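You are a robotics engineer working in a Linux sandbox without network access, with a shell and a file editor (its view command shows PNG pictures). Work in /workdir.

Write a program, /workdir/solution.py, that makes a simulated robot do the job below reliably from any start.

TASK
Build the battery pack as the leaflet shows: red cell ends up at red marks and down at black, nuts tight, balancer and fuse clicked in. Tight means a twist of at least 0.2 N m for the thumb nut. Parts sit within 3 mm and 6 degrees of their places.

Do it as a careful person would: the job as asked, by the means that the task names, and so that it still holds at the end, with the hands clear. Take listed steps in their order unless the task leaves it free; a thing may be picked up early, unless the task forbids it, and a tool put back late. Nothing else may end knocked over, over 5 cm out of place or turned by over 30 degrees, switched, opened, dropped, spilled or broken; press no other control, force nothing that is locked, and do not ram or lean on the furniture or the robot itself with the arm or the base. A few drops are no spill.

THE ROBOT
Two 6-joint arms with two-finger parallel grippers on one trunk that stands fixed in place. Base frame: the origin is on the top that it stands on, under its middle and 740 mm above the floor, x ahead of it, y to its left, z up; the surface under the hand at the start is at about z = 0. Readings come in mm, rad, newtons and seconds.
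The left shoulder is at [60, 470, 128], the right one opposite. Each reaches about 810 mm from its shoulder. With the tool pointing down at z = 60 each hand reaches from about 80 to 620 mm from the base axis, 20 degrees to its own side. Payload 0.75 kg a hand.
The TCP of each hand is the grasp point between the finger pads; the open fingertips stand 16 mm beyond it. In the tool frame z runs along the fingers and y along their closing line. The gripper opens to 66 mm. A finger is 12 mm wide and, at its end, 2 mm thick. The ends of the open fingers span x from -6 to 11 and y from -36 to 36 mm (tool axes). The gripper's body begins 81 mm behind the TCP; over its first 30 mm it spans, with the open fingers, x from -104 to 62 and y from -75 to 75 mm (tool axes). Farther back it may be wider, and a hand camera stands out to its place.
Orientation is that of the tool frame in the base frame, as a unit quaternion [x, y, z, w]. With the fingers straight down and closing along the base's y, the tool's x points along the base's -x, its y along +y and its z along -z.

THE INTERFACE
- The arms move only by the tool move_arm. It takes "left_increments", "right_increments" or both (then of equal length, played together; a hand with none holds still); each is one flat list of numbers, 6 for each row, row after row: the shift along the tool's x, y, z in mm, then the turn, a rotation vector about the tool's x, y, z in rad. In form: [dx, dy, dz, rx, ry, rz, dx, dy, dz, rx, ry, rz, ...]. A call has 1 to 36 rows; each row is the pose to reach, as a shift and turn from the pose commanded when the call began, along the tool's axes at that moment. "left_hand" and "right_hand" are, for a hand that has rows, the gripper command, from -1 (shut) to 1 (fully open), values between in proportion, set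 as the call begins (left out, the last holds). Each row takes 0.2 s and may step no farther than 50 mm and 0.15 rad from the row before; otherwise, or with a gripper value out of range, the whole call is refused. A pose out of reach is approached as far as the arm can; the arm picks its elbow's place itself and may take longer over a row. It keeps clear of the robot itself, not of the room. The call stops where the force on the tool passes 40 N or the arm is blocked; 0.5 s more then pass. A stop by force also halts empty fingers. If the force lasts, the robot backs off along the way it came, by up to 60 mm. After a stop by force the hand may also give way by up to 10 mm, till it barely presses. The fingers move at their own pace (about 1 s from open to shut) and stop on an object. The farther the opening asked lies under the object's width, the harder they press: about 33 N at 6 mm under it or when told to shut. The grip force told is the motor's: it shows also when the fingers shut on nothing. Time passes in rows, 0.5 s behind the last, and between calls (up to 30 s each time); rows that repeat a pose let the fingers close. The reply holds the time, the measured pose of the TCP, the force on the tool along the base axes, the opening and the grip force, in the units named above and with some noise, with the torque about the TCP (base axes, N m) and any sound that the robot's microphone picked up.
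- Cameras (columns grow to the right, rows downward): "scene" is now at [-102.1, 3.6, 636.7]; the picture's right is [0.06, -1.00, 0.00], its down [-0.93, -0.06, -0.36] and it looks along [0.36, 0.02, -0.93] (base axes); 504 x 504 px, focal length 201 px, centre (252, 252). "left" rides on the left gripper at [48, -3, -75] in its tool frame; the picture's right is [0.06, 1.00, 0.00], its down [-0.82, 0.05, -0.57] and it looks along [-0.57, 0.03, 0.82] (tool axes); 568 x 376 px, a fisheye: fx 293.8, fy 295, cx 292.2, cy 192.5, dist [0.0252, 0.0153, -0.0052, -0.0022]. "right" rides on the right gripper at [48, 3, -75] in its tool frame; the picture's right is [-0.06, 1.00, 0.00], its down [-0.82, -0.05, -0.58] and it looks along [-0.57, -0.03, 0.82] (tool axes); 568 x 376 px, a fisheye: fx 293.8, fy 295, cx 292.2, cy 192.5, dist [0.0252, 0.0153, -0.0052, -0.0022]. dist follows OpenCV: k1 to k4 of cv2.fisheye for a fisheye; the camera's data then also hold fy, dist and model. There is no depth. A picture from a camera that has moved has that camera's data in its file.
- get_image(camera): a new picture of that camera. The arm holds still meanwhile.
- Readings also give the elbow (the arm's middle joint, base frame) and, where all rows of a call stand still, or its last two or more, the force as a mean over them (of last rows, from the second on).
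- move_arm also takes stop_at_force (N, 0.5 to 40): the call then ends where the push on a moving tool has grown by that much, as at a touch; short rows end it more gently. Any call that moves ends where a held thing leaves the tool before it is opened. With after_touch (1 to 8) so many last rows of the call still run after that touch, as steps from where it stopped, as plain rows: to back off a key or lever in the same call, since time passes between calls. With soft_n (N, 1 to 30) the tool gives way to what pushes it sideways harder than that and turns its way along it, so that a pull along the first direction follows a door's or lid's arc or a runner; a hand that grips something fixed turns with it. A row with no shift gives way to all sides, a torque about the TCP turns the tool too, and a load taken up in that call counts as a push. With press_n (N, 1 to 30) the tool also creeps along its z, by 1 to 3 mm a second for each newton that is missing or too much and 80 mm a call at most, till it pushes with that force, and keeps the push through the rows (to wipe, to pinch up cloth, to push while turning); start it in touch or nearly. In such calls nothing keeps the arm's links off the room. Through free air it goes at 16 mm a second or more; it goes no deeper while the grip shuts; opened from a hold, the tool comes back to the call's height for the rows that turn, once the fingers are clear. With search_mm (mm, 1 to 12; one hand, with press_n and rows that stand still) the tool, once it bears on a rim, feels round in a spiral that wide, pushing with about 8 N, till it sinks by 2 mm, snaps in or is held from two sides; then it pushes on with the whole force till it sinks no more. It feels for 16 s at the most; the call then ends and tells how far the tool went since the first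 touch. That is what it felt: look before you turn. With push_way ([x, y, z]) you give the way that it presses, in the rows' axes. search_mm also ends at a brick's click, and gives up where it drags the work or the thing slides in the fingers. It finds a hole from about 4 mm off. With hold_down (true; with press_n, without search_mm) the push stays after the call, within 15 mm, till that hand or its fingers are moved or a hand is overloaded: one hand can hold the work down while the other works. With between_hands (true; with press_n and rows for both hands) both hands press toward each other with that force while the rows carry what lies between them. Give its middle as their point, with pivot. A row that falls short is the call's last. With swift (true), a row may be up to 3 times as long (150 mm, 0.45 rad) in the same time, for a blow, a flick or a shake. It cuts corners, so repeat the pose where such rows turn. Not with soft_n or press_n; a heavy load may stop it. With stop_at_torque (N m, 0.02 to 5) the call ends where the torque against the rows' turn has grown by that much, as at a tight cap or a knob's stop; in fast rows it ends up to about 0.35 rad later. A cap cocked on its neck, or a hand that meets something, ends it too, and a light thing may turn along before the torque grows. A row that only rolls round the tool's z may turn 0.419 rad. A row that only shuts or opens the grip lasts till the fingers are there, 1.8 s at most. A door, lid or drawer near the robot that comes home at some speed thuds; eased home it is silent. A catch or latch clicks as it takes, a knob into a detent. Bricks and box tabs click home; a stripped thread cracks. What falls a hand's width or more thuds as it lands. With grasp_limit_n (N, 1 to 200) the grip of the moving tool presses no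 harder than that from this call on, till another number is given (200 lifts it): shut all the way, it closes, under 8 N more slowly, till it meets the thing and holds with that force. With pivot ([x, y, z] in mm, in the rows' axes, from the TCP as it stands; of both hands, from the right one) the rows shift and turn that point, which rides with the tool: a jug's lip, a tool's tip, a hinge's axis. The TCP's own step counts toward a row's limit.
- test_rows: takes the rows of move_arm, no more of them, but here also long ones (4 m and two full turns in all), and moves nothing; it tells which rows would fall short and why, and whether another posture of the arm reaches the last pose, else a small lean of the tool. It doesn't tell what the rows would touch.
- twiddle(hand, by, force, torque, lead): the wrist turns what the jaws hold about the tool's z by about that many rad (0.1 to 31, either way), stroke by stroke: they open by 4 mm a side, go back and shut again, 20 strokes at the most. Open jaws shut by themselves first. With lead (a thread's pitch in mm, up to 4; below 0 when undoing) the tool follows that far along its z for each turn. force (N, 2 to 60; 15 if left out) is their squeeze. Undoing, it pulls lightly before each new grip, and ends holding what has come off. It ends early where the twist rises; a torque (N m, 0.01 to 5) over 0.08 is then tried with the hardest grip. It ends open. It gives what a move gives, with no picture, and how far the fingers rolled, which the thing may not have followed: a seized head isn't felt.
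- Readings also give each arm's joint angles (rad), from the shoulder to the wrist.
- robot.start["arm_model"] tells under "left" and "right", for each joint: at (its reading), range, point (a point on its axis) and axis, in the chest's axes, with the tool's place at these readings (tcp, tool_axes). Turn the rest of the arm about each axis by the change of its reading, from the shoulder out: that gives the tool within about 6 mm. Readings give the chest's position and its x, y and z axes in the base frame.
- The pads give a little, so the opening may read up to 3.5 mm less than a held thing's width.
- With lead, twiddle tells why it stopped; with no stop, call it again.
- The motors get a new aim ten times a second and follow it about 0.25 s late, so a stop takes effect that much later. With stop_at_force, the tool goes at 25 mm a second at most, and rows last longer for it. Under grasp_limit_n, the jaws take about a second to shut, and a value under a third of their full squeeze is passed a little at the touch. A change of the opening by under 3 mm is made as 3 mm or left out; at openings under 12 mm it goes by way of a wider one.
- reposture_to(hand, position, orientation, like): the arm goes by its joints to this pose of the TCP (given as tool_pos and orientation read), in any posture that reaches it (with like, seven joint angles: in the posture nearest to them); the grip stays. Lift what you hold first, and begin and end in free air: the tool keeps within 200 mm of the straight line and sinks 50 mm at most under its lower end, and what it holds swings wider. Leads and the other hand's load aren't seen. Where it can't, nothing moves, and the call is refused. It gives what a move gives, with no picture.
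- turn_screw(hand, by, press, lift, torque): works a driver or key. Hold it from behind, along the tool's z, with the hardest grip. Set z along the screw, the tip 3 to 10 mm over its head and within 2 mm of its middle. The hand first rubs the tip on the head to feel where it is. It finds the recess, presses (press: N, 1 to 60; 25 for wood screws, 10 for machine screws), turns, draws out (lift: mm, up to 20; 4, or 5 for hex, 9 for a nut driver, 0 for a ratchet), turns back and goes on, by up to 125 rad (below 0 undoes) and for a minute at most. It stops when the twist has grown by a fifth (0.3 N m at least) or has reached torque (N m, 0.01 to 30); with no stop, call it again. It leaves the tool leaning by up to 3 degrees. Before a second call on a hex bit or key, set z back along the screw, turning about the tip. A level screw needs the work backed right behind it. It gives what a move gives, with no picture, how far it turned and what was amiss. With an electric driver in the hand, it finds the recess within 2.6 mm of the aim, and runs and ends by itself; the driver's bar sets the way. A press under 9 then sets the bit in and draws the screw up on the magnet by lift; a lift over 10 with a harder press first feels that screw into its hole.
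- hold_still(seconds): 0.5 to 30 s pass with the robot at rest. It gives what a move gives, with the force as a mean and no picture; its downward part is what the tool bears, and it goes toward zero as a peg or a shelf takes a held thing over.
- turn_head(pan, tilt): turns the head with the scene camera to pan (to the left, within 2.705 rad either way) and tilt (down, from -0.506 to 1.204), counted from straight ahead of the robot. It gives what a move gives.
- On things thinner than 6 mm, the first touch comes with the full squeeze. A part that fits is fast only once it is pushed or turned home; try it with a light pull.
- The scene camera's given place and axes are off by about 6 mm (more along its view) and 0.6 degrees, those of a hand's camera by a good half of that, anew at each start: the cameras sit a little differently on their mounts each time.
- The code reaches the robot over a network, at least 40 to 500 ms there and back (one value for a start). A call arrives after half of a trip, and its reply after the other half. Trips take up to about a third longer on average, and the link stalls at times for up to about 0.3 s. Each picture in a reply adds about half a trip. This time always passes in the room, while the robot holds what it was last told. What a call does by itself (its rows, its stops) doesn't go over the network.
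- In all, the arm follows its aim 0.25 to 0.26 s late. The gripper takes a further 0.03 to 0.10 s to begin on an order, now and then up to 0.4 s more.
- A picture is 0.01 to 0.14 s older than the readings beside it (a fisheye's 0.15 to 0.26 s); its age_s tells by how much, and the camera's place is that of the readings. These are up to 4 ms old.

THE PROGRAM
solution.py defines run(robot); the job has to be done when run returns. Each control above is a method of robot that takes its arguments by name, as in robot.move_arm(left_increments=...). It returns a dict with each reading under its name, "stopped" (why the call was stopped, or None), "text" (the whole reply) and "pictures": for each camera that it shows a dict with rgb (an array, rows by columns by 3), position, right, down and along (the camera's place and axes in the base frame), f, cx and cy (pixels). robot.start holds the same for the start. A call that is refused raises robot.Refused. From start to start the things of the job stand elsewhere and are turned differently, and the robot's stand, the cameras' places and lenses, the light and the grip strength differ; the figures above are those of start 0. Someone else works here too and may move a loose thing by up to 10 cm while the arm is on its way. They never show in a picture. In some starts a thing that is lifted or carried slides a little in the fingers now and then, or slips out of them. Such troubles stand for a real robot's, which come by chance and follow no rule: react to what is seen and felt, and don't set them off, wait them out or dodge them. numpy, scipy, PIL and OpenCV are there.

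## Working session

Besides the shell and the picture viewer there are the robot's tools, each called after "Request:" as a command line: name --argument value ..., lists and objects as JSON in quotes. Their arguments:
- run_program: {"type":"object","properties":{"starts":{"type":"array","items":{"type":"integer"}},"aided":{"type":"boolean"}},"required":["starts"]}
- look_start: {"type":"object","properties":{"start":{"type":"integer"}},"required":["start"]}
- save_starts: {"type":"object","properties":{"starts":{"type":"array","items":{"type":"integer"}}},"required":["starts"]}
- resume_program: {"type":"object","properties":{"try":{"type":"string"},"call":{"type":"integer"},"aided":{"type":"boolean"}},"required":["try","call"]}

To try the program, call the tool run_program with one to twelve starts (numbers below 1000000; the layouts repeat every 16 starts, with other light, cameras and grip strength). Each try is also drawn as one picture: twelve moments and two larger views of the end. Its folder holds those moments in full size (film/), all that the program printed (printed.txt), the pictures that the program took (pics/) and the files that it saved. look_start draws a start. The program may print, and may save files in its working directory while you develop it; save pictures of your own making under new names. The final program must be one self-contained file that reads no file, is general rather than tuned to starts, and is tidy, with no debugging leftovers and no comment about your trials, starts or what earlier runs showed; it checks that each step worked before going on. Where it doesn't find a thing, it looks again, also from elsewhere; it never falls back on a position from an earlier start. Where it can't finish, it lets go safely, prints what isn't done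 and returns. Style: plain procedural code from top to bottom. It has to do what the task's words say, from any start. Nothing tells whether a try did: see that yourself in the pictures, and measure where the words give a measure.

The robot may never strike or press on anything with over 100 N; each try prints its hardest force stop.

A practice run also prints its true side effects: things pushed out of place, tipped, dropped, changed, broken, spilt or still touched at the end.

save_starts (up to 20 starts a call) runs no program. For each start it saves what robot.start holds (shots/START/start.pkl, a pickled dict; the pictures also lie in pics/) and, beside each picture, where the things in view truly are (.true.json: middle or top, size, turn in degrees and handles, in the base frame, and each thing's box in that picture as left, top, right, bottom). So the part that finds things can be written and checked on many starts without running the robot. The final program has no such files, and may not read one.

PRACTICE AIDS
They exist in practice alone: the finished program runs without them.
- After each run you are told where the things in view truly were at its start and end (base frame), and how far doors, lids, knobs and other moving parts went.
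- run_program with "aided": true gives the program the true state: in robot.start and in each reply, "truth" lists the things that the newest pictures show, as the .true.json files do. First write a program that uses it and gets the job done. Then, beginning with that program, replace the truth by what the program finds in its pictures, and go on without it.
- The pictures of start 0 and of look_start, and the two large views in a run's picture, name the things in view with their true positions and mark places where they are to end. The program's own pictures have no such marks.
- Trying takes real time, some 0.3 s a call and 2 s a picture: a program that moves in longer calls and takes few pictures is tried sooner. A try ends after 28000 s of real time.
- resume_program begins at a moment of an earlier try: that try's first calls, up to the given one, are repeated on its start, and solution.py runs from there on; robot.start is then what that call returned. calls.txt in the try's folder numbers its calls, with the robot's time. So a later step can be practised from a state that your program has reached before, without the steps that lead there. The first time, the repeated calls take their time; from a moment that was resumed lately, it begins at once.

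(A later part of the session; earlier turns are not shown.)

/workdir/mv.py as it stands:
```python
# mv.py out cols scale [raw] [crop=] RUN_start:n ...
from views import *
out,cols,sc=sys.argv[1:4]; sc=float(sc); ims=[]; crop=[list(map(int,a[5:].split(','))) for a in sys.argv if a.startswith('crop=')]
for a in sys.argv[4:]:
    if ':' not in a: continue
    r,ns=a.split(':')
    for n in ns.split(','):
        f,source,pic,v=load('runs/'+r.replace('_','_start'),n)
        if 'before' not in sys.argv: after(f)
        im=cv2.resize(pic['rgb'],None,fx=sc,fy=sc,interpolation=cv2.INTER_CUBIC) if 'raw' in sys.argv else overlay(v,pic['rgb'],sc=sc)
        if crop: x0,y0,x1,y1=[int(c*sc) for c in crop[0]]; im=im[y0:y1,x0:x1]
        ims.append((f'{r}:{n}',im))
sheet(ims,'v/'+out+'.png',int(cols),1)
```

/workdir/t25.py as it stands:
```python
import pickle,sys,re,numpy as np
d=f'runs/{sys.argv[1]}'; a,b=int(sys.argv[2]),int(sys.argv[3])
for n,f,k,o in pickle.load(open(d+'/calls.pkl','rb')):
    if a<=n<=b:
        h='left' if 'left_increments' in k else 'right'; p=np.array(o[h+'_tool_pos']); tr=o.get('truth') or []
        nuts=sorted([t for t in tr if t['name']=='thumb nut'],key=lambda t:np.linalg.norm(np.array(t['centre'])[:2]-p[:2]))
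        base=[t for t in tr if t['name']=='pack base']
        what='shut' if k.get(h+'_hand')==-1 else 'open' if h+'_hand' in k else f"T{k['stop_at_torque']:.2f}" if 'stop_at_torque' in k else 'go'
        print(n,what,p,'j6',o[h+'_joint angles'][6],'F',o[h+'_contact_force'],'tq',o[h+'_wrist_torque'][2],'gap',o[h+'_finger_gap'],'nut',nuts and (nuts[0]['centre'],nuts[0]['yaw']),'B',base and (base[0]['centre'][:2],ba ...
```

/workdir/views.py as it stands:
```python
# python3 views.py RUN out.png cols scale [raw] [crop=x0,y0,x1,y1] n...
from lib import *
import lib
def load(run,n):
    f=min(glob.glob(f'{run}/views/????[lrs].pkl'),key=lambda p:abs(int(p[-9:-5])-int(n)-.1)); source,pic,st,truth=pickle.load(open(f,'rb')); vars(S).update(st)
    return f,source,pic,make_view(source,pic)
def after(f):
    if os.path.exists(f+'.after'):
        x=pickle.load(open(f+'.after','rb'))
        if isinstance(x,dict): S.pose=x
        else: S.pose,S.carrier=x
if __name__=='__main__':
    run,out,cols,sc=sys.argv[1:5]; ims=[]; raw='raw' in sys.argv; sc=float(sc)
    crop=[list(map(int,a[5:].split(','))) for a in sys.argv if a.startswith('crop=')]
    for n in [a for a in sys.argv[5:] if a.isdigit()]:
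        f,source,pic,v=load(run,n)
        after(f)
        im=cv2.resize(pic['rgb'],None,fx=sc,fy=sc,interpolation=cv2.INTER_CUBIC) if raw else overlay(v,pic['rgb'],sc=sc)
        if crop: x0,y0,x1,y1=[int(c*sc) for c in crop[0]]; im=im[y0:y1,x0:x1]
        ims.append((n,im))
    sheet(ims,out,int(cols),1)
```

```bash
cd /workdir; for s in 30 31 32 33 37; do grep -a -B4 "Setback.*where it was" runs/028_start$s/printed.txt | grep -av "offsets\|move" | head -8 | cut -c1-110 | sed "s/^/$s /"; done; n=394; python3 t25.py 028_start36 $((n-16)) $((n+10)) | sed 's/\.0\([],)]\)/\1/g'
```

```text
30    <207> parts tray: 0.76  step [-0.4  0.7 -0.2  0.   0.   0. ] (0.9s)
30    <207> link 2: 0.00 NOT SEEN step [ 0.  0.  0.  0. -0. -0.] (0.1s)
30 Setback: the link 2 isn't where it was
30 --
30    <290> parts tray: 0.85  step [-0.1  0.4  0.4  0.1 -0.3  0.2] (0.6s)
30    <290> link 1: 0.41 NOT SEEN step [-0. -0.  0. -0.  0.  0.] (0.0s)
30 Setback: the link 1 isn't where it was
30 --
31    <265> parts tray: 1.00  step [-2.8  0.3 -2.7  0.3  0.2  0.2] (1.4s)
31    <265> link 1: 0.00 NOT SEEN step [ 0. -0.  0. -0.  0. -0.] (0.1s)
31 Setback: the link 1 isn't where it was
32    <144> base: 0.19 NOT SEEN step [-0.  0.  0.  0.  0.  0.] (0.8s)
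32    <144> cell 6: 0.68  step [ 0.2 -0.1  0.7 -0.1 -0.1 -0. ] (0.4s)
32 Setback: the pack isn't where it was
33    <537> parts tray: 0.96  step [-1.2  5.  -4.7  1.  -0.  -0.1] (0.5s)
33    <537> balancer: 0.12 NOT SEEN step [ 0. -0.  0.  0.  0.  0.] (0.1s)
33 Setback: the balancer isn't where it was
37    <562> parts tray: 0.76  step [-0.2 -0.1  0.1  0.2  0.2  0.2] (0.4s)
37    <562> balancer: 0.30 NOT SEEN step [-0.  0.  0. -0. -0. -0.] (0.0s)
37 Setback: the balancer isn't where it was
37 --
37    <594> parts tray: 0.85  step [-0.5  0.1  0.   0.2  0.1  0. ] (0.1s)
37    <594> fuse: 0.35 NOT SEEN step [ 0.  0. -0. -0.  0.  0.] (0.1s)
37 Setback: the fuse isn't where it was
378 go [ 182.7 -102.1  146.2] j6 0.002 F [3.9, 9, 0.7] tq 0.1 gap 24.4 nut ([180, -93, 130], -34) B ([173, 16], -98) 
379 go [ 182.7 -103.2  145.7] j6 -0.002 F [4.8, 9.8, 0.2] tq -0.12 gap 24.4 nut ([180, -94, 130], -34) B ([173, 16], -98) 
380 go [ 182.6 -103.   145.6] j6 -0.009 F [-2.9, -9, -2.8] tq -0.12 gap 24.4 nut ([180, -94, 130], -33) B ([173, 16], -98) 
381 go [ 183.1 -102.7  145.8] j6 -0.009 F [-2.7, -7.8, -1.6] tq 0.08 gap 24.4 nut ([180, -94, 130], -33) B ([173, 16], -98) 
382 go [ 183.4 -102.4  140.8] j6 -0.009 F [-1.9, -5.9, -1.5] tq 0.06 gap 24.4 nut ([180, -94, 125], -34) B ([173, 16], -98) 
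383 go [ 183.  -101.8  137.9] j6 0.0 F [0.9, 3.5, 7.2] tq 0.12 gap 24.4 nut ([180, -95, 122], -36) B ([174, 15], -98) 
385 go [ 183.4 -103.5  137.3] j6 1.852 F [-5, -13.5, 3.4] tq 0.11 gap 24.2 nut ([180, -95, 121], -141) B ([174, 16], -98) 
386 T0.45 [ 182.4 -103.7  137.3] j6 2.789 F [-4.3, -11.9, 4.7] tq 0.11 gap 24.2 nut ([180, -95, 121], 165) B ([174, 16], -98) 
387 open [ 183.2 -101.3  135.1] j6 2.798 F [-3.4, -7.1, -1.9] tq 0.1 gap 42.4 nut ([180, -95, 121], 165) B ([174, 16], -98) 
388 go [ 184.1 -100.3  135.1] j6 -2.782 F [-1, -3.1, -0.7] tq -0.08 gap 42.4 nut ([180, -95, 121], 165) B ([174, 16], -98) 
389 go [ 183.7 -101.1  139.8] j6 -2.8 F [-0.4, 2.1, -5] tq -0.08 gap 42.4 nut ([180, -95, 121], 165) B ([174, 16], -98) 
390 go [ 183.5 -100.9  141.1] j6 -2.766 F [-0.4, 0.2, -3.7] tq 0.1 gap 42.4 nut ([180, -95, 121], 165) B ([174, 16], -98) 
391 shut [ 184.9 -101.   141.7] j6 -2.765 F [-1, -4, -3.1] tq 0.03 gap 24.4 nut ([180, -95, 121], 165) B ([174, 16], -98) 
392 T0.15 [183.4 -97.4 141.7] j6 2.793 F [0, 3.3, -4.9] tq 0.15 gap 22.1 nut ([180, -96, 120], -151) B ([174, 14], -98) 
393 open [ 182.9 -101.3  141.9] j6 2.796 F [0.2, 1.8, -3.2] tq 0.09 gap 42.1 nut ([180, -96, 120], -151) B ([174, 14], -98) 
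394 go [ 182.9 -102.   189.2] j6 2.796 F [-0.4, -1, -4.7] tq -0.02 gap 42.1 nut ([180, -96, 120], -151) B ([174, 14], -98) 
395 open [ 183.2 -101.6  181.7] j6 -0.08 F [0.5, -1, 2] tq -0.1 gap 42.1 nut ([180, -96, 120], -151) B ([174, 14], -98) 
397 go [ 184.2 -102.6  157.4] j6 -0.082 F [-0.3, 0.4, 4.5] tq 0.13 gap 42.1 nut ([180, -96, 120], -151) B ([174, 14], -98) 
399 go [ 183.2 -102.9  141.3] j6 -0.077 F [0.4, -0.4, 2.5] tq 0.09 gap 42.1 nut ([180, -96, 120], -151) B ([174, 14], -98) 
400 open [ 183.  -102.7  140.8] j6 -0.077 F [0.6, -0.9, 3.2] tq 0.11 gap 42.1 nut ([180, -96, 120], -151) B ([174, 14], -98) 
401 go [ 182.6 -103.6  139.5] j6 -2.787 F [-0.4, -2.4, 1.6] tq -0.1 gap 42.1 nut ([180, -96, 120], -151) B ([174, 14], -98) 
402 go [ 182.2 -102.8  138.5] j6 -2.77 F [1.1, 1.4, 0.9] tq 0.09 gap 42.1 nut ([180, -96, 120], -151) B ([174, 14], -98) 
403 shut [ 182.8 -104.4  138.6] j6 -2.765 F [1.1, -0.3, 3.8] tq -0.01 gap 24.2 nut ([180, -96, 120], -151) B ([174, 14], -98) 
404 T0.15 [ 182.5 -104.2  138. ] j6 2.786 F [0.7, -0.5, 1.8] tq 0.13 gap 24.2 nut ([180, -96, 119], -108) B ([174, 14], -98) 
```

```bash
cd /workdir; awk '/^--- 15/{f=1} f' runs/028_start31/printed.txt | grep -aE "press_n|fuse:|Setback|TRUE" | sed -E "s/'push_way': \[[^]]*\]//; s/ +/ /g; s/'search_mm': 4, //; s/\([0-9.]+s\)//" | cut -c1-260 | head -50
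```

```text
 <616> fuse: 0.68 step [-0.1 0.5 0.2 -0.1 0.3 0. ] 
 <618> fuse: 0.79 step [-0.7 0.2 -0.4 0.2 1.4 0.1] 
 <624> fuse: 0.69 step [-2.1 -0.1 -1.5 0.1 7. -0.1] 
 <626> fuse: 0.71 step [ 0.6 -0.1 -0.7 -0. -0.1 -0. ] 
 [633] move r r2 {'press_n': 16, } t=1274.5 p=[156.3, -43.2, 51.5] F=[-1.7, 0.1, 12.7] gap=27.9 the right tool went since the first touch: [0.3, -0.1, -2.1]
 <634> fuse: 0.76 step [-0.1 -0.1 0.3 -0.1 0.1 -0. ] 
 <637> fuse: 0.64 step [ 0.2 -0.1 -0.9 -0.2 0.7 -0. ] 
 <639> fuse: 0.67 step [ 0.2 -0. -0. -0. -0.2 -0. ] 
 [645] move r r2 {'press_n': 16, } t=1308.4 p=[155.3, -44.4, 51.6] F=[9.8, 13.8, 11.5] gap=27.9 the right tool went since the first touch: [-0.6, -1.5, -2.1]
 <646> fuse: 0.76 step [ 0.3 -0.2 -0.2 -0.3 0.1 0.2] 
 <649> fuse: 0.55 NOT SEEN step [-0. -0. 0. 0. 0. 0.] 
 <649> fuse: 0.55 step [-0.7 0.4 0.3 0.7 0.4 0. ] 
 <651> fuse: 0.59 step [ 0.6 -0.1 -0.2 -0. -0.6 -0.1] 
 [662] move r r2 {'press_n': 16, } t=1349.0 p=[154.5, -41.9, 58.4] F=[-4.6, -1.8, 12.2] gap=27.9 the right tool went since the first touch: [-0.3, -0.4, 0.1]
 <663> fuse: 0.71 step [ 0.1 -0.2 0.1 -0.3 -0.1 0.1] 
 <666> fuse: 0.51 NOT SEEN step [ 0. -0. 0. -0. -0. -0.] 
 <666> fuse: 0.48 step [ 0.3 0.1 -3.5 0.1 0.5 0.1] 
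 <668> fuse: 0.58 step [-0.2 -0.1 0.4 -0.1 -0. -0.1] 
 [675] move r r2 {'press_n': 16, } t=1384.6 p=[152.6, -44.4, 60.5] F=[-3.3, -11.8, 11.8] gap=27.9 the right tool went since the first touch: [0.8, -1.3, 0.0]
 <676> fuse: 0.77 step [-0.2 -0.2 0.3 -0.2 -0.1 -0.2] 
Setback: the fuse doesn't go in
 <679> fuse: 0.68 step [-0.2 0. -0.1 0.1 0.4 0.1] 
 <681> fuse: 0.70 step [ 0.2 -0.1 -0.3 -0. 0. 0. ] 
 [685] move r r2 {'press_n': 16, } t=1410.3 p=[150.7, -50.8, 54.7] F=[0.4, 3.0, 2.2] gap=27.9 stopped in row 2 (right hand): it sank and bears again, or is held from two sides; the commanded pose is now the measured one the right tool went since the first touc
 [686] move r r2 {'press_n': 23, } t=1427.7 p=[151.0, -52.3, 53.8] F=[-0.4, 16.4, 5.2] gap=27.9 the right tool went since the first touch: [0.2, -1.3, -1.0]
 [687] move r r2 {'press_n': 30, } t=1445.0 p=[154.6, -50.1, 52.1] F=[-3.6, 4.8, 9.1] gap=27.9 the right tool went since the first touch: [3.7, 2.4, -1.8]
 <688> fuse: 0.75 step [-4.4 -0. 2.2 -0. 7.4 -0.4] 
 <691> fuse: 0.66 step [-0.2 0.4 0.8 0.7 -1.2 0.2] 
 <693> fuse: 0.84 step [ 0.1 0. -0.1 0.1 -0.2 -0.2] 
 [700] move r r2 {'press_n': 16, } t=1473.9 p=[150.7, -49.7, 53.3] F=[0.5, 3.2, 2.5] gap=27.9 stopped in row 2 (right hand): it sank and bears again, or is held from two sides; the commanded pose is now the measured one the right tool went since the first touc
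 [701] move r r2 {'press_n': 23, } t=1490.8 p=[151.0, -49.9, 48.3] F=[0.1, 3.6, 3.2] gap=27.9 stopped in row 2 (right hand): it sank and bears again, or is held from two sides; the commanded pose is now the measured one the right tool went since the first touc
 <702> fuse: 0.84 step [-1.2 -0.2 0.4 -0.5 2.8 0.3] 
 <705> fuse: 0.97 step [-1.1 0.2 -0.3 0.2 -2.7 -0.1] 
 TRUE base [181, 9, 58] [0, 116] -81 0; bar [203, 13, 104] [98, 109] -81 0; nut [186, 119, 116] [109, 123] 26 0; nut [220, -94, 115] [108, 122] -78 0; module [137, 58, 34] [14, 53] -81 0; fuse [154, -51, 30] [14, 45] -81 2
 <708> fuse: 0.22 NOT SEEN step [-0. -0. 0. -0. 0. -0.] 
```

```bash
cd /workdir; cat > t26.py <<'E'
# true pose of a module against its seat, call by call
import pickle,sys,numpy as np
d=f'runs/{sys.argv[1]}'; a,b=int(sys.argv[2]),int(sys.argv[3]); nm=sys.argv[4]; B=None
for n,f,k,o in pickle.load(open(d+'/calls.pkl','rb')):
    tr=o.get('truth') or []; B=([t for t in tr if t['name']=='pack base'] or [B])[0]
    if a<=n<=b:
        h='left' if 'left_increments' in k else 'right'; p=o[h+'_tool_pos']
        for t in [t for t in tr if t['name'].startswith(nm)]:
            y=np.radians(B['yaw']+90); v=np.array(t['centre'][:2])-B['centre'][:2]; v=np.array([[np.cos(y),np.sin(y)],[-np.sin(y),np.cos(y)]])@v-(-36,-55 if nm=='fuse' else 55)
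            print(n,k.get('press_n',''),p,'F',o[h+'_contact_force'],'off',v.round(1),t['foot_top_z'],'yaw',(t['yaw']-B['yaw']+90)%180-90,'tilt',t['tilt'],B['centre'][:2],o.get('heard',''))
E
python3 t26.py 028_start31 622 704 fuse | sed 's/\.0\([],) ]\)/\1/g' | awk 'NR%1==0' | head -70; python3 mv.py a 3 1.6 crop=130,20,460,260 028_31:618,626,634,651,663,688
```

```text
622  [290.4, -314.3, 68.1] F [-0.3, -1.1, -5.8] off [  86. -288.] [36, 67] yaw 3 tilt 0 [186, 15] 
623  [157.9, -43.8, 86.1] F [0.8, 2.4, 3] off [-2.2 -0.7] [53, 84] yaw 0 tilt 1 [186, 15] 
625  [159.5, -43, 64.5] F [0.5, 3.1, 3.7] off [ 1.9 -0.4] [31, 63] yaw 0 tilt 6 [186, 15] 
627  [158.5, -41.8, 66.3] F [1.7, 10.1, -1.6] off [1.2 1.8] [32, 65] yaw 0 tilt 6 [186, 15] 
628  [158.4, -41.8, 66.8] F [3, 10.5, -1.4] off [1.2 1.8] [33, 65] yaw 0 tilt 6 [186, 15] 
629  [157.5, -42, 65.7] F [2.7, 11.8, -1.5] off [0.3 1.9] [32, 64] yaw 0 tilt 6 [186, 15] 
630  [156.7, -44.1, 58] F [0.9, -0.8, 2] off [-1.   0.1] [24, 56] yaw 0 tilt 6 [186, 15] 
631  [155.7, -42.9, 55.6] F [-0.1, -1.5, 11.6] off [-1.9  1.3] [22, 54] yaw 0 tilt 6 [186, 15] 
632  [156.1, -42.9, 53.6] F [-0.7, -0.9, 10] off [-2.   0.3] [20, 52] yaw 0 tilt 6 [186, 15] 
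633 16 [156.3, -43.2, 51.5] F [-1.7, 0.1, 12.7] off [-1.   0.1] [18, 50] yaw 0 tilt 6 [186, 15] 
635  [156.3, -44.3, 57.4] F [-1.4, 1.9, -4] off [-1.2 -0.9] [23, 56] yaw 0 tilt 5 [186, 15] 
636  [160.8, -45.8, 83.3] F [-0.3, 0.6, 3.4] off [ 2.4 -3.5] [49, 82] yaw -1 tilt 6 [186, 15] 
638  [155.6, -43.1, 66.8] F [2.1, 3.8, 2.3] off [-2.   0.3] [33, 65] yaw 0 tilt 6 [186, 15] 
640  [158.4, -42.3, 67.4] F [1.9, 10.7, -1.2] off [1.1 0.8] [33, 66] yaw 0 tilt 6 [186, 15] 
641  [156.9, -41.9, 67.5] F [1.7, 10.1, -2.4] off [-0.7  2.1] [33, 66] yaw 0 tilt 6 [186, 15] 
642  [156, -42.9, 59.6] F [1.2, -0.8, 2] off [-1.9  1.3] [26, 58] yaw 0 tilt 6 [186, 15] 
643  [156.1, -42.6, 55.9] F [-0.3, -1.7, 10.5] off [-1.9  1.3] [22, 54] yaw 0 tilt 6 [186, 15] 
644  [156.2, -42.9, 55.4] F [-2.3, -4.8, 12.8] off [-1.9  1.3] [22, 54] yaw 0 tilt 6 [186, 15] 
645 16 [155.3, -44.4, 51.6] F [9.8, 13.8, 11.5] off [-2.2 -0.7] [17, 51] yaw 0 tilt 8 [186, 16] 
647  [150.4, -49.2, 53.6] F [8.9, 10.9, -13.5] off [-2.2 -0.7] [20, 52] yaw 0 tilt 7 [181, 10] 
648  [138, -51.4, 81.5] F [0.6, 2, 2.8] off [-15.2   0.3] [47, 80] yaw 1 tilt 5 [181, 9] 
650  [153.5, -41.4, 65.4] F [-1, 0.4, 3.9] off [2.2 7.7] [31, 64] yaw 0 tilt 6 [181, 9] 
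652  [153.7, -40.7, 66] F [1, 10.7, -1.5] off [2.3 8.7] [32, 64] yaw 0 tilt 6 [181, 9] 
653  [154.1, -41.4, 66] F [0.8, 8.3, -1.2] off [3.2 7.6] [32, 64] yaw 0 tilt 6 [181, 9] 
654  [155, -40.5, 65.5] F [1, 8, -1.1] off [3.3 8.5] [31, 64] yaw 0 tilt 6 [181, 9] 
655  [153.7, -42, 64.7] F [0.6, 8.2, -1.5] off [2.2 7.7] [31, 63] yaw 0 tilt 6 [181, 9] 
656  [154.3, -43.7, 64.8] F [0.4, 3, -1.6] off [2.9 5.6] [31, 63] yaw 0 tilt 6 [181, 9] 
657  [155.4, -40.8, 67] F [-1.3, -1.9, -4.3] off [4.3 8.4] [33, 66] yaw 0 tilt 6 [181, 9] 
658  [155.6, -41.2, 66.7] F [0.9, 5, -2.2] off [4.2 7.4] [32, 65] yaw 0 tilt 6 [181, 9] 
659  [155.1, -40.9, 66.2] F [1.6, 9, -1.8] off [3.3 8.5] [32, 65] yaw 0 tilt 6 [181, 9] 
660  [154.7, -41.8, 58.8] F [-0.8, 0.7, 3.4] off [3.2 7.6] [25, 57] yaw 0 tilt 6 [181, 9] 
661  [154.7, -41.5, 58.3] F [-1.8, -5.1, 16.3] off [3.2 7.6] [24, 57] yaw 0 tilt 6 [181, 9] 
662 16 [154.5, -41.9, 58.4] F [-4.6, -1.8, 12.2] off [3.2 7.6] [24, 57] yaw 0 tilt 6 [181, 9] 
664  [161.2, -49.5, 58.2] F [-1.9, -6, -3.2] off [ 8.8 -1.4] [25, 57] yaw -1 tilt 5 [181, 9] 
665  [158, -47.1, 80.7] F [0.4, 2.2, 3.3] off [5.2 1.2] [44, 77] yaw 0 tilt 5 [181, 9] 
667  [154, -41.4, 69] F [1.4, 1.6, 3.9] off [3.2 7.6] [33, 65] yaw -1 tilt 6 [181, 9] 
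669  [151.6, -40.6, 70] F [2.2, 11.3, -0.8] off [ 0.5 10. ] [33, 66] yaw -1 tilt 6 [181, 9] 
670  [150.5, -40.8, 70] F [1.7, 11, -0.2] off [-0.6  9.2] [33, 66] yaw 0 tilt 6 [181, 9] 
671  [149.9, -41.5, 70.1] F [1, 9.9, -2.2] off [-1.8  8.3] [33, 66] yaw 0 tilt 6 [181, 9] 
672  [150.6, -41.6, 70.1] F [2.6, 11.3, -1.1] off [-0.6  9.2] [33, 66] yaw 0 tilt 6 [181, 9] 
673  [151.1, -42.8, 63.4] F [-0.9, 0, 3.4] off [-0.9  7.2] [27, 59] yaw 0 tilt 6 [181, 9] 
674  [151.7, -43.1, 60.7] F [-0.5, 0.2, 16.8] off [-0.1  6. ] [24, 57] yaw 0 tilt 6 [181, 9] 
675 16 [152.6, -44.4, 60.5] F [-3.3, -11.8, 11.8] off [0.7 4.9] [24, 57] yaw 1 tilt 6 [181, 9] 
677  [151.9, -45.6, 63.2] F [-0.3, -4.3, -3.5] off [-0.4  4.1] [27, 59] yaw 0 tilt 6 [181, 9] 
678  [149.6, -42.1, 85.8] F [0, 1.4, 4.8] off [-1.9  7.3] [50, 82] yaw -1 tilt 6 [181, 9] 
680  [150, -44, 71.1] F [0.6, 2.4, 3.3] off [-1.1  6.2] [35, 67] yaw 0 tilt 6 [181, 9] 
682  [150.6, -43.9, 69.9] F [3.5, 11, -1.1] off [-0.1  6. ] [33, 66] yaw 0 tilt 6 [181, 9] 
683  [150.5, -44.6, 64] F [0.4, 0.8, 2.7] off [-1.2  5.2] [28, 60] yaw 0 tilt 6 [181, 9] 
684  [150.5, -44.3, 60.6] F [-0.4, 0.5, 15] off [-1.2  5.2] [24, 57] yaw 0 tilt 6 [181, 9] 
685 16 [150.7, -50.8, 54.7] F [0.4, 3, 2.2] off [-2.   0.3] [18, 51] yaw 0 tilt 7 [181, 9] 
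686 23 [151, -52.3, 53.8] F [-0.4, 16.4, 5.2] off [-2.2 -0.7] [16, 51] yaw 1 tilt 9 [181, 9] 
687 30 [154.6, -50.1, 52.1] F [-3.6, 4.8, 9.1] off [-0.1 -0. ] [17, 49] yaw 1 tilt 3 [181, 9] 
689  [162.6, -55.7, 62.8] F [-0.9, -0.4, -6.6] off [ 6.9 -7.2] [28, 60] yaw 1 tilt 2 [181, 9] 
690  [156.7, -49.1, 90.4] F [-0.2, 1.4, 3.8] off [5.  0.2] [55, 88] yaw -1 tilt 7 [181, 9] 
692  [150.8, -46.9, 66.8] F [0.3, 1, 3.4] off [-0.7  2.1] [31, 64] yaw -2 tilt 5 [181, 9] 
694  [153.2, -46.9, 65.6] F [-0.2, 11.8, -0.8] off [1.4 2.8] [30, 63] yaw -2 tilt 5 [181, 9] 
695  [152.9, -48.2, 65.3] F [1.2, 5.1, -1.8] off [1.1 0.8] [30, 63] yaw -2 tilt 5 [181, 9] 
696  [150.8, -48, 65.3] F [0.5, 5.2, -4.6] off [-0.9  1.1] [30, 62] yaw -2 tilt 5 [181, 9] 
697  [151.8, -47.1, 66.5] F [1.6, 6.7, -2.3] off [0.4 2.9] [31, 64] yaw -2 tilt 5 [181, 9] 
698  [152.3, -47.1, 60.9] F [-0.8, -2, 2.9] off [0.3 1.9] [26, 58] yaw -2 tilt 5 [181, 9] 
699  [151.8, -47.2, 59.1] F [-1.5, -3.9, 15.7] off [0.3 1.9] [24, 57] yaw -2 tilt 5 [181, 9] 
700 16 [150.7, -49.7, 53.3] F [0.5, 3.2, 2.5] off [-1.   0.1] [18, 50] yaw -1 tilt 5 [181, 9] 
701 23 [151, -49.9, 48.3] F [0.1, 3.6, 3.2] off [-1.   0.1] [14, 46] yaw 0 tilt 4 [181, 9] snap
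703  [150.7, -48.6, 47.9] F [0.4, 4, 0.3] off [-0.1 -0. ] [14, 45] yaw 0 tilt 2 [181, 9] 
704  [150.4, -49.6, 90.1] F [-0.4, -1.2, -5.6] off [-0.1 -0. ] [14, 45] yaw 0 tilt 2 [181, 9] 
```

View /workdir/v/a.png

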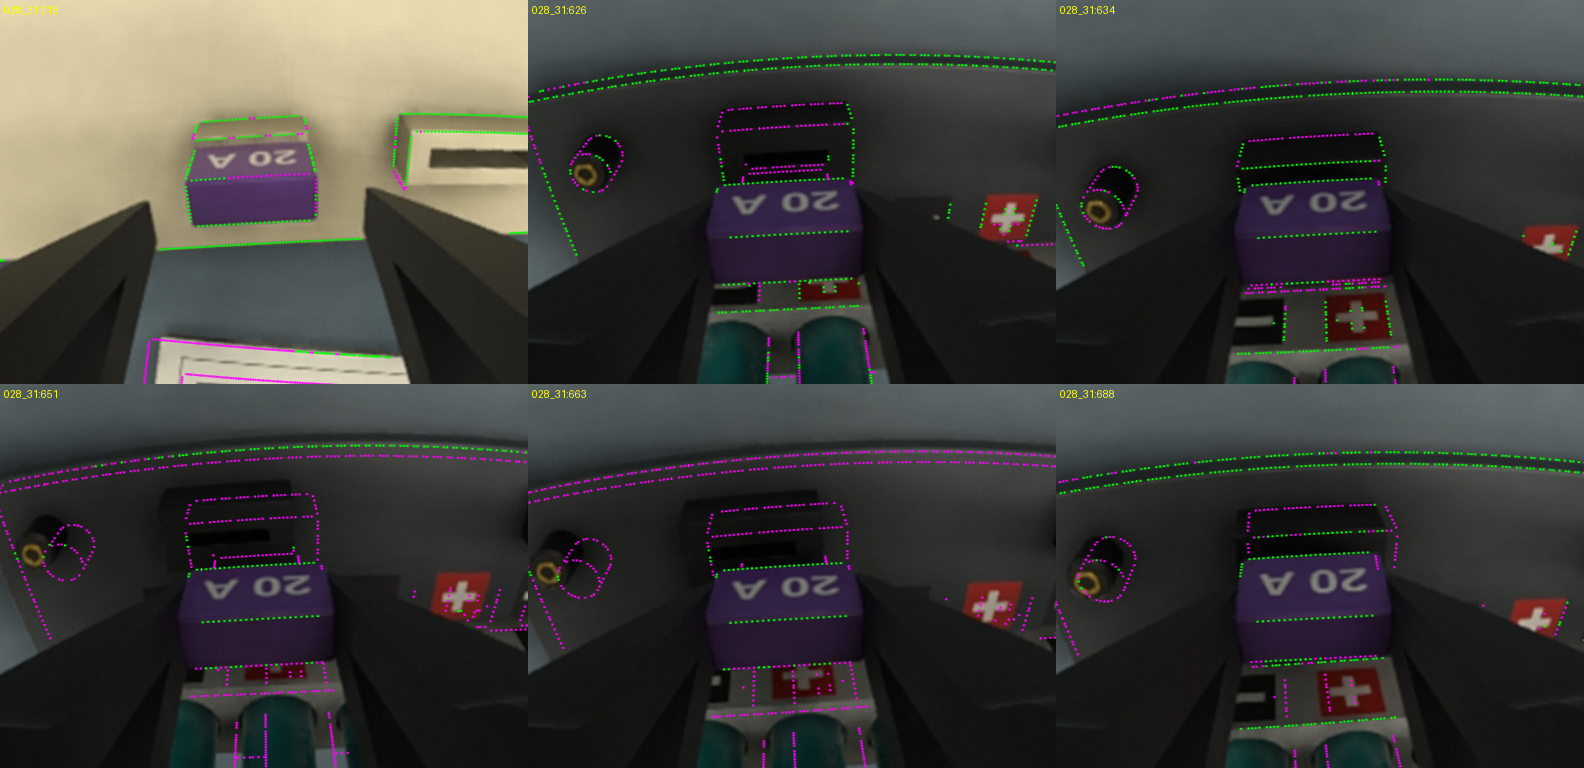

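```bash
cd /workdir && wc -l src/*.py && cat src/a_geometry.py src/b_parts.py
```

```text
  291 src/a_geometry.py
   88 src/b_parts.py
  361 src/c_belief.py
  205 src/d_motion.py
  174 src/e_plan.py
  649 src/f_job.py
 1768 total
import itertools
from types import SimpleNamespace

import cv2
import numpy as np
from scipy.spatial.transform import Rotation

S = SimpleNamespace()
HANDS = ("left", "right")
UP = np.array([0.0, 0.0, 1.0])
DEG = np.pi / 180


class Setback(Exception):
    """A step went wrong: why, and which thing, if any, has to be looked for."""

    def __init__(self, why, lost=None):
        super().__init__(why)
        self.lost = lost


# ---------------------------------------------------------------- poses (4 x 4, mm and rad)

def pose(shift=(0, 0, 0), turn=(0, 0, 0)):
    T = np.eye(4)
    T[:3, :3] = cv2.Rodrigues(np.array(turn, float))[0]
    T[:3, 3] = shift
    return T


def flat(x, y, z, yaw=0.0):
    return pose((x, y, z), (0, 0, yaw))


def inverse(T):
    return np.linalg.inv(T)


def apply(T, points):
    return np.asarray(points, float) @ T[:3, :3].T + T[:3, 3]


def turn_of(T):
    return Rotation.from_matrix(T[:3, :3]).as_rotvec()


def yaw_of(T):
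    return np.arctan2(T[1, 0], T[0, 0])


def wrap(angle, period=2 * np.pi):
    return (angle + period / 2) % period - period / 2


def unit(v):
    return v / (np.linalg.norm(v, axis=-1, keepdims=True) + 1e-12)


def shifted(T, by):
    return pose(by) @ T


def between(A, B, share):
    T = A @ pose(turn=share * turn_of(inverse(A) @ B))
    T[:3, 3] = A[:3, 3] + share * (B[:3, 3] - A[:3, 3])
    return T


def apart(A, B):
    """Shift and turn, along the base axes, that take pose A to pose B."""
    return np.r_[B[:3, 3] - A[:3, 3], turn_of(B @ inverse(A))]


def moved(T, step):
    M = pose(turn=step[3:]) @ T
    M[:3, 3] = T[:3, 3] + step[:3]
    return M


# ---------------------------------------------------------------- shapes made of boxes and rods

def box(x, y, z, colour, holes=(), bevel=0.0):
    """Spans along x, y and z; holes (x, y, radius) go through along z, and begin under their bevel."""
    return dict(low=np.array([x[0], y[0], z[0]], float), high=np.array([x[1], y[1], z[1]], float),
                colour=colour, holes=holes, bevel=bevel)


def rod(x, y, radius, z, colour):
    return dict(box(around(x, 2 * radius), around(y, 2 * radius), z, colour), rod=np.array([x, y, radius, *z], float))


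def around(middle, size):
    return middle - size / 2, middle + size / 2


def line_points(a, b, spacing=1.0):
    count = max(1, int(round(np.linalg.norm(b - a) / spacing)) - 2)
    share = (np.arange(count) + 1.5) / (count + 2)
    return np.c_[a + np.outer(share, b - a), np.tile(unit(b - a), (count, 1))]


def circle_points(x, y, radius, z):
    a = np.linspace(0, 2 * np.pi, max(16, int(6.3 * radius)), endpoint=False)
    return np.c_[x + radius * np.cos(a), y + radius * np.sin(a), np.full(len(a), z), -np.sin(a), np.cos(a), 0 * a]


def shape(solids):
    """Adds points along all edges (place and direction) to a list of solids."""
    edges = []
    for s in solids:
        if "rod" in s:
            x, y, radius, z0, z1 = s["rod"]
            edges += [circle_points(x, y, radius, z) for z in ((z0, z1) if z1 - z0 > 0.5 else (z1,))]
            continue
        low, high = s["low"], s["high"]
        levels = [(a, b) if b - a > 0.5 else (b,) for a, b in zip(low, high)]
        for i, j, k in ((0, 1, 2), (1, 2, 0), (2, 0, 1)):
            for u in levels[j] if len(levels[i]) == 2 else ():
                for v in levels[k]:
                    a, b = low.copy(), high.copy()
                    a[[j, k]] = b[[j, k]] = u, v
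                    edges.append(line_points(a, b))
        edges += [circle_points(*hole, high[2] - s["bevel"]) for hole in s["holes"]]
    boxes = np.array([(s["low"], s["high"]) for s in solids])
    return dict(solids=solids, edges=np.vstack(edges), boxes=boxes, low=boxes.min((0, 1)) - 1, high=boxes.max((0, 1)) + 1)


def corners_of(boxes):
    return np.vstack([np.where(pick, boxes[:, 0], boxes[:, 1]) for pick in np.ndindex(2, 2, 2)])


def room_between(boxes, points):
    """How far the nearest point stays outside the boxes (below 0: inside)."""
    return np.maximum(boxes[:, None, 0] - points, points - boxes[:, None, 1]).max(2).min(initial=1000)


def cross_box(low, high, eye, rays):
    a, b = (low - eye) / rays, (high - eye) / rays
    near = np.minimum(a, b)
    return near, near.max(1), np.maximum(a, b).min(1)


def cross_tube(x, y, radius, eye, rays):
    ox, oy = eye[0] - x, eye[1] - y
    a = rays[:, 0] ** 2 + rays[:, 1] ** 2
    b = ox * rays[:, 0] + oy * rays[:, 1]
    square = b * b - a * (ox * ox + oy * oy - radius * radius)
    root = np.sqrt(np.maximum(square, 0))
    return np.where(square > 0, (-b - root) / a, np.inf), (-b + root) / a


def cast_solid(solid, eye, rays):
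    """How far each ray goes before it meets the solid, and the surface's normal there."""
    normal = np.zeros_like(rays)
    if "rod" in solid:
        x, y, radius, z0, z1 = solid["rod"]
        near, far = cross_tube(x, y, radius, eye, rays)
        a, b = (z0 - eye[2]) / rays[:, 2], (z1 - eye[2]) / rays[:, 2]
        t, far = np.maximum(near, np.minimum(a, b)), np.minimum(far, np.maximum(a, b))
        t[(t >= far) | (t < 0)] = np.inf
        side = np.isfinite(t) & (t == near)
        normal[:, 2] = -np.sign(rays[:, 2]) * ~side
        normal[side, :2] = (eye[:2] + t[side, None] * rays[side, :2] - (x, y)) / radius
        return t, normal
    near, t, far = cross_box(solid["low"], solid["high"], eye, rays)
    face = near.argmax(1)
    normal[np.arange(len(t)), face] = -np.sign(rays[np.arange(len(t)), face])
    t[(t >= far) | (t < 0)] = np.inf
    rim = t + solid["bevel"] / np.abs(rays[:, 2])
    for x, y, radius in solid["holes"]:
        enter, wall = cross_tube(x, y, radius, eye, rays)
        inside = (enter < rim) & (rim < wall) & (face == 2)
        t[inside] = np.where(wall < far, wall, np.inf)[inside]
        normal[inside] = -UP
    return t, normal


def cast(things, eye, rays):
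    """Distance and colour of what each ray meets among the (shape, pose) pairs or on the table.
    There are three colours: in light from above, in the hand's shadow, where metal is dark, and where metal glares."""
    depth = np.where(rays[:, 2] < 0, -(eye[2] + 2) / np.minimum(rays[:, 2], -1e-6), 1e6)
    colour = np.tile(np.outer((1, 0.6, 1), TABLE), (len(rays), 1, 1))
    for form, T in things:
        own_eye, own_rays = apply(inverse(T), eye), rays @ T[:3, :3] + 1e-9
        _, near, far = cross_box(form["low"], form["high"], own_eye, own_rays)
        some = np.flatnonzero((near < far) & (near < depth) & (far > 0))
        for solid in form["solids"] if len(some) else ():
            t, normal = cast_solid(solid, own_eye, own_rays[some])
            nearer = t < depth[some]
            if nearer.any():
                rise = normal[nearer] @ T[2, :3]
                depth[some[nearer]] = t[nearer]
                lit, own = 0.64 + np.where(rise > 0, 0.36, 0.16) * rise, np.array(solid["colour"])
                looks = (own, 0.35 * own, WOOD) if solid["colour"] in METALS else (own, own, own)
                colour[some[nearer]] = np.c_[lit, 0.75 - 0.15 * abs(rise), lit][..., None] * np.array(looks)
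    return depth, colour


# ---------------------------------------------------------------- cameras

def to_pixels(lens, points):
    """Pixels of points that are given in the camera's frame."""
    off = np.hypot(points[..., 0], points[..., 1]) + 1e-9
    if "dist" in lens:
        a = np.minimum(np.arctan2(off, points[..., 2]), 1.5)
        scale = a * np.polyval(np.r_[lens["dist"][::-1], 1], a * a) / off
    else:
        scale = 1 / np.maximum(points[..., 2], 1.0)
    return np.stack([lens["f"] * scale * points[..., 0] + lens["cx"] - 0.5,
                     lens.get("fy", lens["f"]) * scale * points[..., 1] + lens["cy"] - 0.5], -1)


def to_rays(lens, pixels):
    """Unit rays, in the camera's frame, through pixels."""
    xy = (np.asarray(pixels, float) + 0.5 - (lens["cx"], lens["cy"])) / (lens["f"], lens.get("fy", lens["f"]))
    if "dist" not in lens:
        return unit(np.c_[xy, np.ones(len(xy))])
    a = off = np.linalg.norm(xy, axis=1) + 1e-9
    for _ in range(5):
        a = off / np.polyval(np.r_[lens["dist"][::-1], 1], a * a)
    return np.c_[xy * (np.sin(a) / off)[:, None], np.cos(a)]


def pick_up(image, pixels):
    """The image's values at pixels (an array of rows by columns by 2)."""
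    return cv2.remap(image, pixels.astype(np.float32), None, cv2.INTER_LINEAR, borderMode=cv2.BORDER_REPLICATE)


def is_free(view, pixels):
    """Which pixels lie in the picture and off the fingers."""
    columns, rows = np.clip(np.round(pixels), 0, np.array(view["free"].shape[::-1]) - 1).astype(int).T
    return view["free"][rows, columns] > 0


def visible_edges(view, eye_pose, form, T, things, most=500):
    """Points on the edges of a thing that the camera should see, with the step in colour across each."""
    eye = eye_pose[:3, 3]
    own_eye = apply(inverse(T), eye)
    edges = [form["edges"]]
    for x, y, radius, z0, z1 in [s["rod"] for s in form["solids"] if "rod" in s]:
        toward = own_eye[:2] - (x, y)
        if z1 - z0 > 2 and np.linalg.norm(toward) > 1.2 * radius:
            for a in np.arctan2(toward[1], toward[0]) + np.array([-1, 1]) * np.arccos(radius / np.linalg.norm(toward)):
                foot = np.array([x + radius * np.cos(a), y + radius * np.sin(a), z0])
                edges.append(line_points(foot, foot + (z1 - z0) * UP))
    edges = np.vstack(edges)
    points = apply(T, edges[:, :3])
    reach = np.linalg.norm(points - eye, axis=1)
    across = np.cross(unit(points - eye), edges[:, 3:] @ T[:3, :3].T)
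    length = np.linalg.norm(across, axis=1) * view["f"] / reach
    length *= is_free(view, to_pixels(view, apply(inverse(eye_pose), points)))
    keep = np.diff(np.floor(np.cumsum(length) / max(1.5, length.sum() / (3 * most))), prepend=0) > 0
    edges, points, reach, across = edges[keep], points[keep], reach[keep], unit(across[keep])
    if not len(edges):
        return edges, np.zeros((0, 3, 3))
    seen = [cast(things, eye, unit(points + across * (side * reach / view["f"])[:, None] - eye))
            for side in (-1.2, 1.2, -0.1, 0.1)]
    step = seen[1][1] - seen[0][1]
    keep = np.abs(np.minimum(seen[2][0], seen[3][0]) - reach) < 3 + reach / view["f"]
    size = (step[:, 0] ** 2).sum(1)
    keep &= (size > 30 ** 2) & (((seen[3][1] - seen[2][1]) * step)[:, 0].sum(1) > 0.5 * size)
    return edges[keep], step[keep]


def edge_pixels(view, relative, edges):
    """For edge points of a thing at a pose relative to the camera: their pixels, the edges' normals in the
    picture, and how the pixels move with a small shift and turn of the thing along its own axes."""
    points = apply(relative, edges[:, :3])
    pixels = to_pixels(view, points)
    slope = (to_pixels(view, points[:, None] + 0.01 * relative[:3, :3].T) - pixels[:, None]).transpose(0, 2, 1) / 0.01
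    along = unit(np.einsum("nij,nj->ni", slope, edges[:, 3:]))
    return pixels, np.c_[-along[:, 1], along[:, 0]], np.concatenate([slope, np.cross(edges[:, None, :3], slope)], 2)


def nearest_edges(view, pixels, normals, steps, span):
    """For each point, how far along its normal the picture has an edge with an expected step in colour,
    and how clear that edge is (0 to 1)."""
    offsets = np.arange(-span - 1.5, span + 1.51, 0.5)
    profile = pick_up(view["image"], pixels[:, None] + normals[:, None] * offsets[None, :, None])
    change = profile[:, 4:] - profile[:, :-4]
    offsets = offsets[2:-2]
    size = np.linalg.norm(steps, axis=2).mean(1)
    strength = np.einsum("nsc,nlc->nsl", change, unit(steps)).max(2)
    likeness = np.clip(strength / (np.linalg.norm(change, axis=2) + 1), 0, 1)
    clear = np.clip(strength / (6 + 0.22 * size[:, None]), 0, 1) * np.clip((likeness - 0.4) / 0.4, 0, 1)
    peak = (strength[:, 1:-1] >= strength[:, :-2]) & (strength[:, 1:-1] > strength[:, 2:])
    merit = peak * clear[:, 1:-1] * np.sqrt(np.abs(strength[:, 1:-1])) / (1 + 2 * (offsets[1:-1] / span) ** 2)
    n, best = np.arange(len(pixels)), merit.argmax(1) + 1
    a, b, c = strength[n, best - 1], strength[n, best], strength[n, best + 1]
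    fraction = np.clip((a - c) / np.minimum(2 * (a - 2 * b + c), -1e-6), -0.5, 0.5)
    return offsets[best] + 0.5 * fraction, clear[n, best] * (merit[n, best - 1] > 0)


# ---------------------------------------------------------------- the parts (origin: middle of the underside)

TABLE, WOOD, PLATE, SOCKET = (115, 135, 145), (230, 220, 180), (95, 95, 97), (74, 74, 74)
WHITE, INK, BLACK, DARK = (218, 218, 210), (235, 235, 225), (55, 55, 55), (25, 22, 20)
RED, TEAL, CAP, COPPER = (220, 55, 50), (60, 175, 165), (190, 190, 185), (175, 100, 55)
STEEL, THREAD, BRASS, TAB = (135, 140, 140), (300, 300, 295), (195, 155, 45), (235, 180, 130)
ORANGE, YELLOW, GREEN, PURPLE = (225, 120, 50), (235, 195, 50), (55, 145, 70), (120, 65, 160)
METALS = (CAP, STEEL, THREAD, TAB)

ROW, SOCKET_ROW = 22.3, -35.7
HOLES, PEGS, STUDS = (75, 45, 15, -15, -45, -75), (60, 0, -60), (108, -108)
TRAY_HOLES = [(x, y) for x in (-28, 28) for y in (-52, 0, 52)]
HOLDERS = {"balancer": (42, 75), "fuse": (42, 12)}
OVER, SIDE = pose(turn=(np.pi, 0, 0)), pose(turn=(0, np.pi / 2, 0))


def slab(width, length, z, colour, at=(0, 0), **more):
    return box(around(at[0], width), around(at[1], length), z, colour, **more)


def base_solids():
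    face = ROW - 16
    solids = [slab(110.3, 260.3, (-1, 8), PLATE, (0.3, 0)),
              slab(32.2, 190, (9, 33), WHITE, (ROW, 0), holes=[(ROW, y, 11.3) for y in HOLES], bevel=2.6)]
    for i, y in enumerate(HOLES):
        colour = BLACK if i % 2 else RED
        solids += [rod(ROW, y, 5.85, (13, 13.2), COPPER), slab(18, 18, (8.9, 9), colour, (-4.65, y)),
                   box((face - 0.2, face), around(y, 18), around(22, 18), colour)]
        for across, along in ((3.4, 11.7), (11.7, 3.4))[:2 - i % 2]:
            solids += [slab(across, along, (9, 9.1), INK, (-4.65, y)),
                       box((face - 0.3, face), around(y, along), around(22, across), INK)]
    for y, length, slot in ((55, 47.8, (4.6, 30.6)), (-55, 32.8, (3.6, 20.5))):
        solids += [slab(17.9, length, (9, 23), SOCKET, (SOCKET_ROW, y)), slab(*slot, (23, 23.1), DARK, (SOCKET_ROW, y))]
    for y, colour in zip(STUDS, (RED, BLACK)):
        solids += [rod(SOCKET_ROW, y, 5.9, (9, 20.5), colour), rod(ROW, y, 6.45, (9, 69.5), STEEL),
                   rod(ROW, y, 6.45, (69.5, 69.6), WHITE), rod(ROW, y, 2.9, (69.6, 101), STEEL),
                   rod(ROW, y, 2.9, (101, 114.5), THREAD)]
    return solids


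STUD_HOLES = [(0, y, 3.45) for y in STUDS]
FORMS = {kind: shape(solids) for kind, solids in {
    "base": base_solids(),
    "leaflet": [box((0, 302), (-213, 213), (-2, 0), INK), box((13, 72), (-198, -48), (0, 0.1), BLACK),
                box((44, 63), (-192, -54), (0, 0.2), YELLOW)],
    "cell tray": [slab(100, 160, (0, 24), WOOD, holes=[(x, y, 12) for x, y in TRAY_HOLES])],
    "parts tray": [slab(149.5, 219.5, (0, 8), WOOD), slab(17.5, 44, (8, 22), WOOD, HOLDERS["balancer"]),
                   slab(17.5, 29, (8, 22), WOOD, HOLDERS["fuse"])],
    "cell": [rod(0, 0, 10.33, (0.7, 57.9), TEAL), rod(0, 0, 10.37, (57.9, 68.5), RED),
             rod(0, 0, 4, (68.5, 70.1), CAP), rod(0, 0, 8.4, (-0.31, -0.3), CAP)],
    "frame": [slab(32.3, 240.4, (0, 10), WHITE, holes=STUD_HOLES + [(0, y, 11.4) for y in HOLES])]
    + [slab(8, 3.7, (10, 23.5), WHITE, (0, y)) for y in PEGS],
    "link": [slab(15.9, 43.5, (0.3, 2.3), TAB), slab(15.8, 23.6, (2.3, 14), ORANGE), slab(8.6, 4.8, (14, 14.1), DARK)],
    "bar": [slab(32, 240, (0, 10), YELLOW, holes=STUD_HOLES)],
    "nut": [rod(0, 0, 12.55, (4, 14), BRASS), rod(0, 0, 6, (0, 4), BRASS), rod(0, 0, 3.2, (14, 14.1), DARK)],
    "balancer": [slab(13.6, 43.4, (12, 39), GREEN), slab(4, 30, (0, 12), CAP)],
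    "fuse": [slab(11.6, 28.4, (12, 31), PURPLE), slab(3, 20, (0, 12), CAP)],
}.items()}

CELLS, LINKS, NUTS = ([f"{kind} {i + 1}" for i in range(count)] for kind, count in (("cell", 6), ("link", 3), ("nut", 2)))
LONG_PARTS = ("frame", "bar")
THINGS = ["base", "leaflet", "cell tray", "parts tray", "frame", "bar", "balancer", "fuse"] + CELLS + LINKS + NUTS

# The outline of a finger as its hand's camera sees it: x, y outward from the pad, z (tool axes).
FINGER = np.array([[12.2, 13.5, -9], [7.2, 2.4, 16.3], [7.2, 0.2, 16.3], [-2.7, 0.2, 16.4], [-27.3, 7.1, -51]])
TIP = np.array([2.2, 0, 16.3])


def hand_boxes(gap):
    """The gripper as boxes in the tool frame."""
    boxes = [((-23, -78, -125), (23, 78, -80)), ((-42, -42, -240), (42, 42, -92)),
             ((-105, -30, -145), (-42, 30, -98)), ((23, -24, -105), (66, 24, -68))]
    depths = (0, 3, 7, 12, 20, 30, 45, 60, 97)
    for near, far in zip(depths, depths[1:]):
        inner, outer = gap / 2 + 0.1 * near, gap / 2 + min(2.4 + 0.44 * far, 28)
        boxes += [((-min(2.7 + 0.365 * far, 28), y0, TIP[2] - far), (min(7.2 + 0.28 * far, 29), y1, TIP[2] - near))
                  for y0, y1 in ((inner, outer), (-outer, -inner))]
    return np.array(boxes, float)


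def kind_of(name):
    return name.rstrip(" 123456")


def form_of(name):
    return FORMS[kind_of(name)]
```

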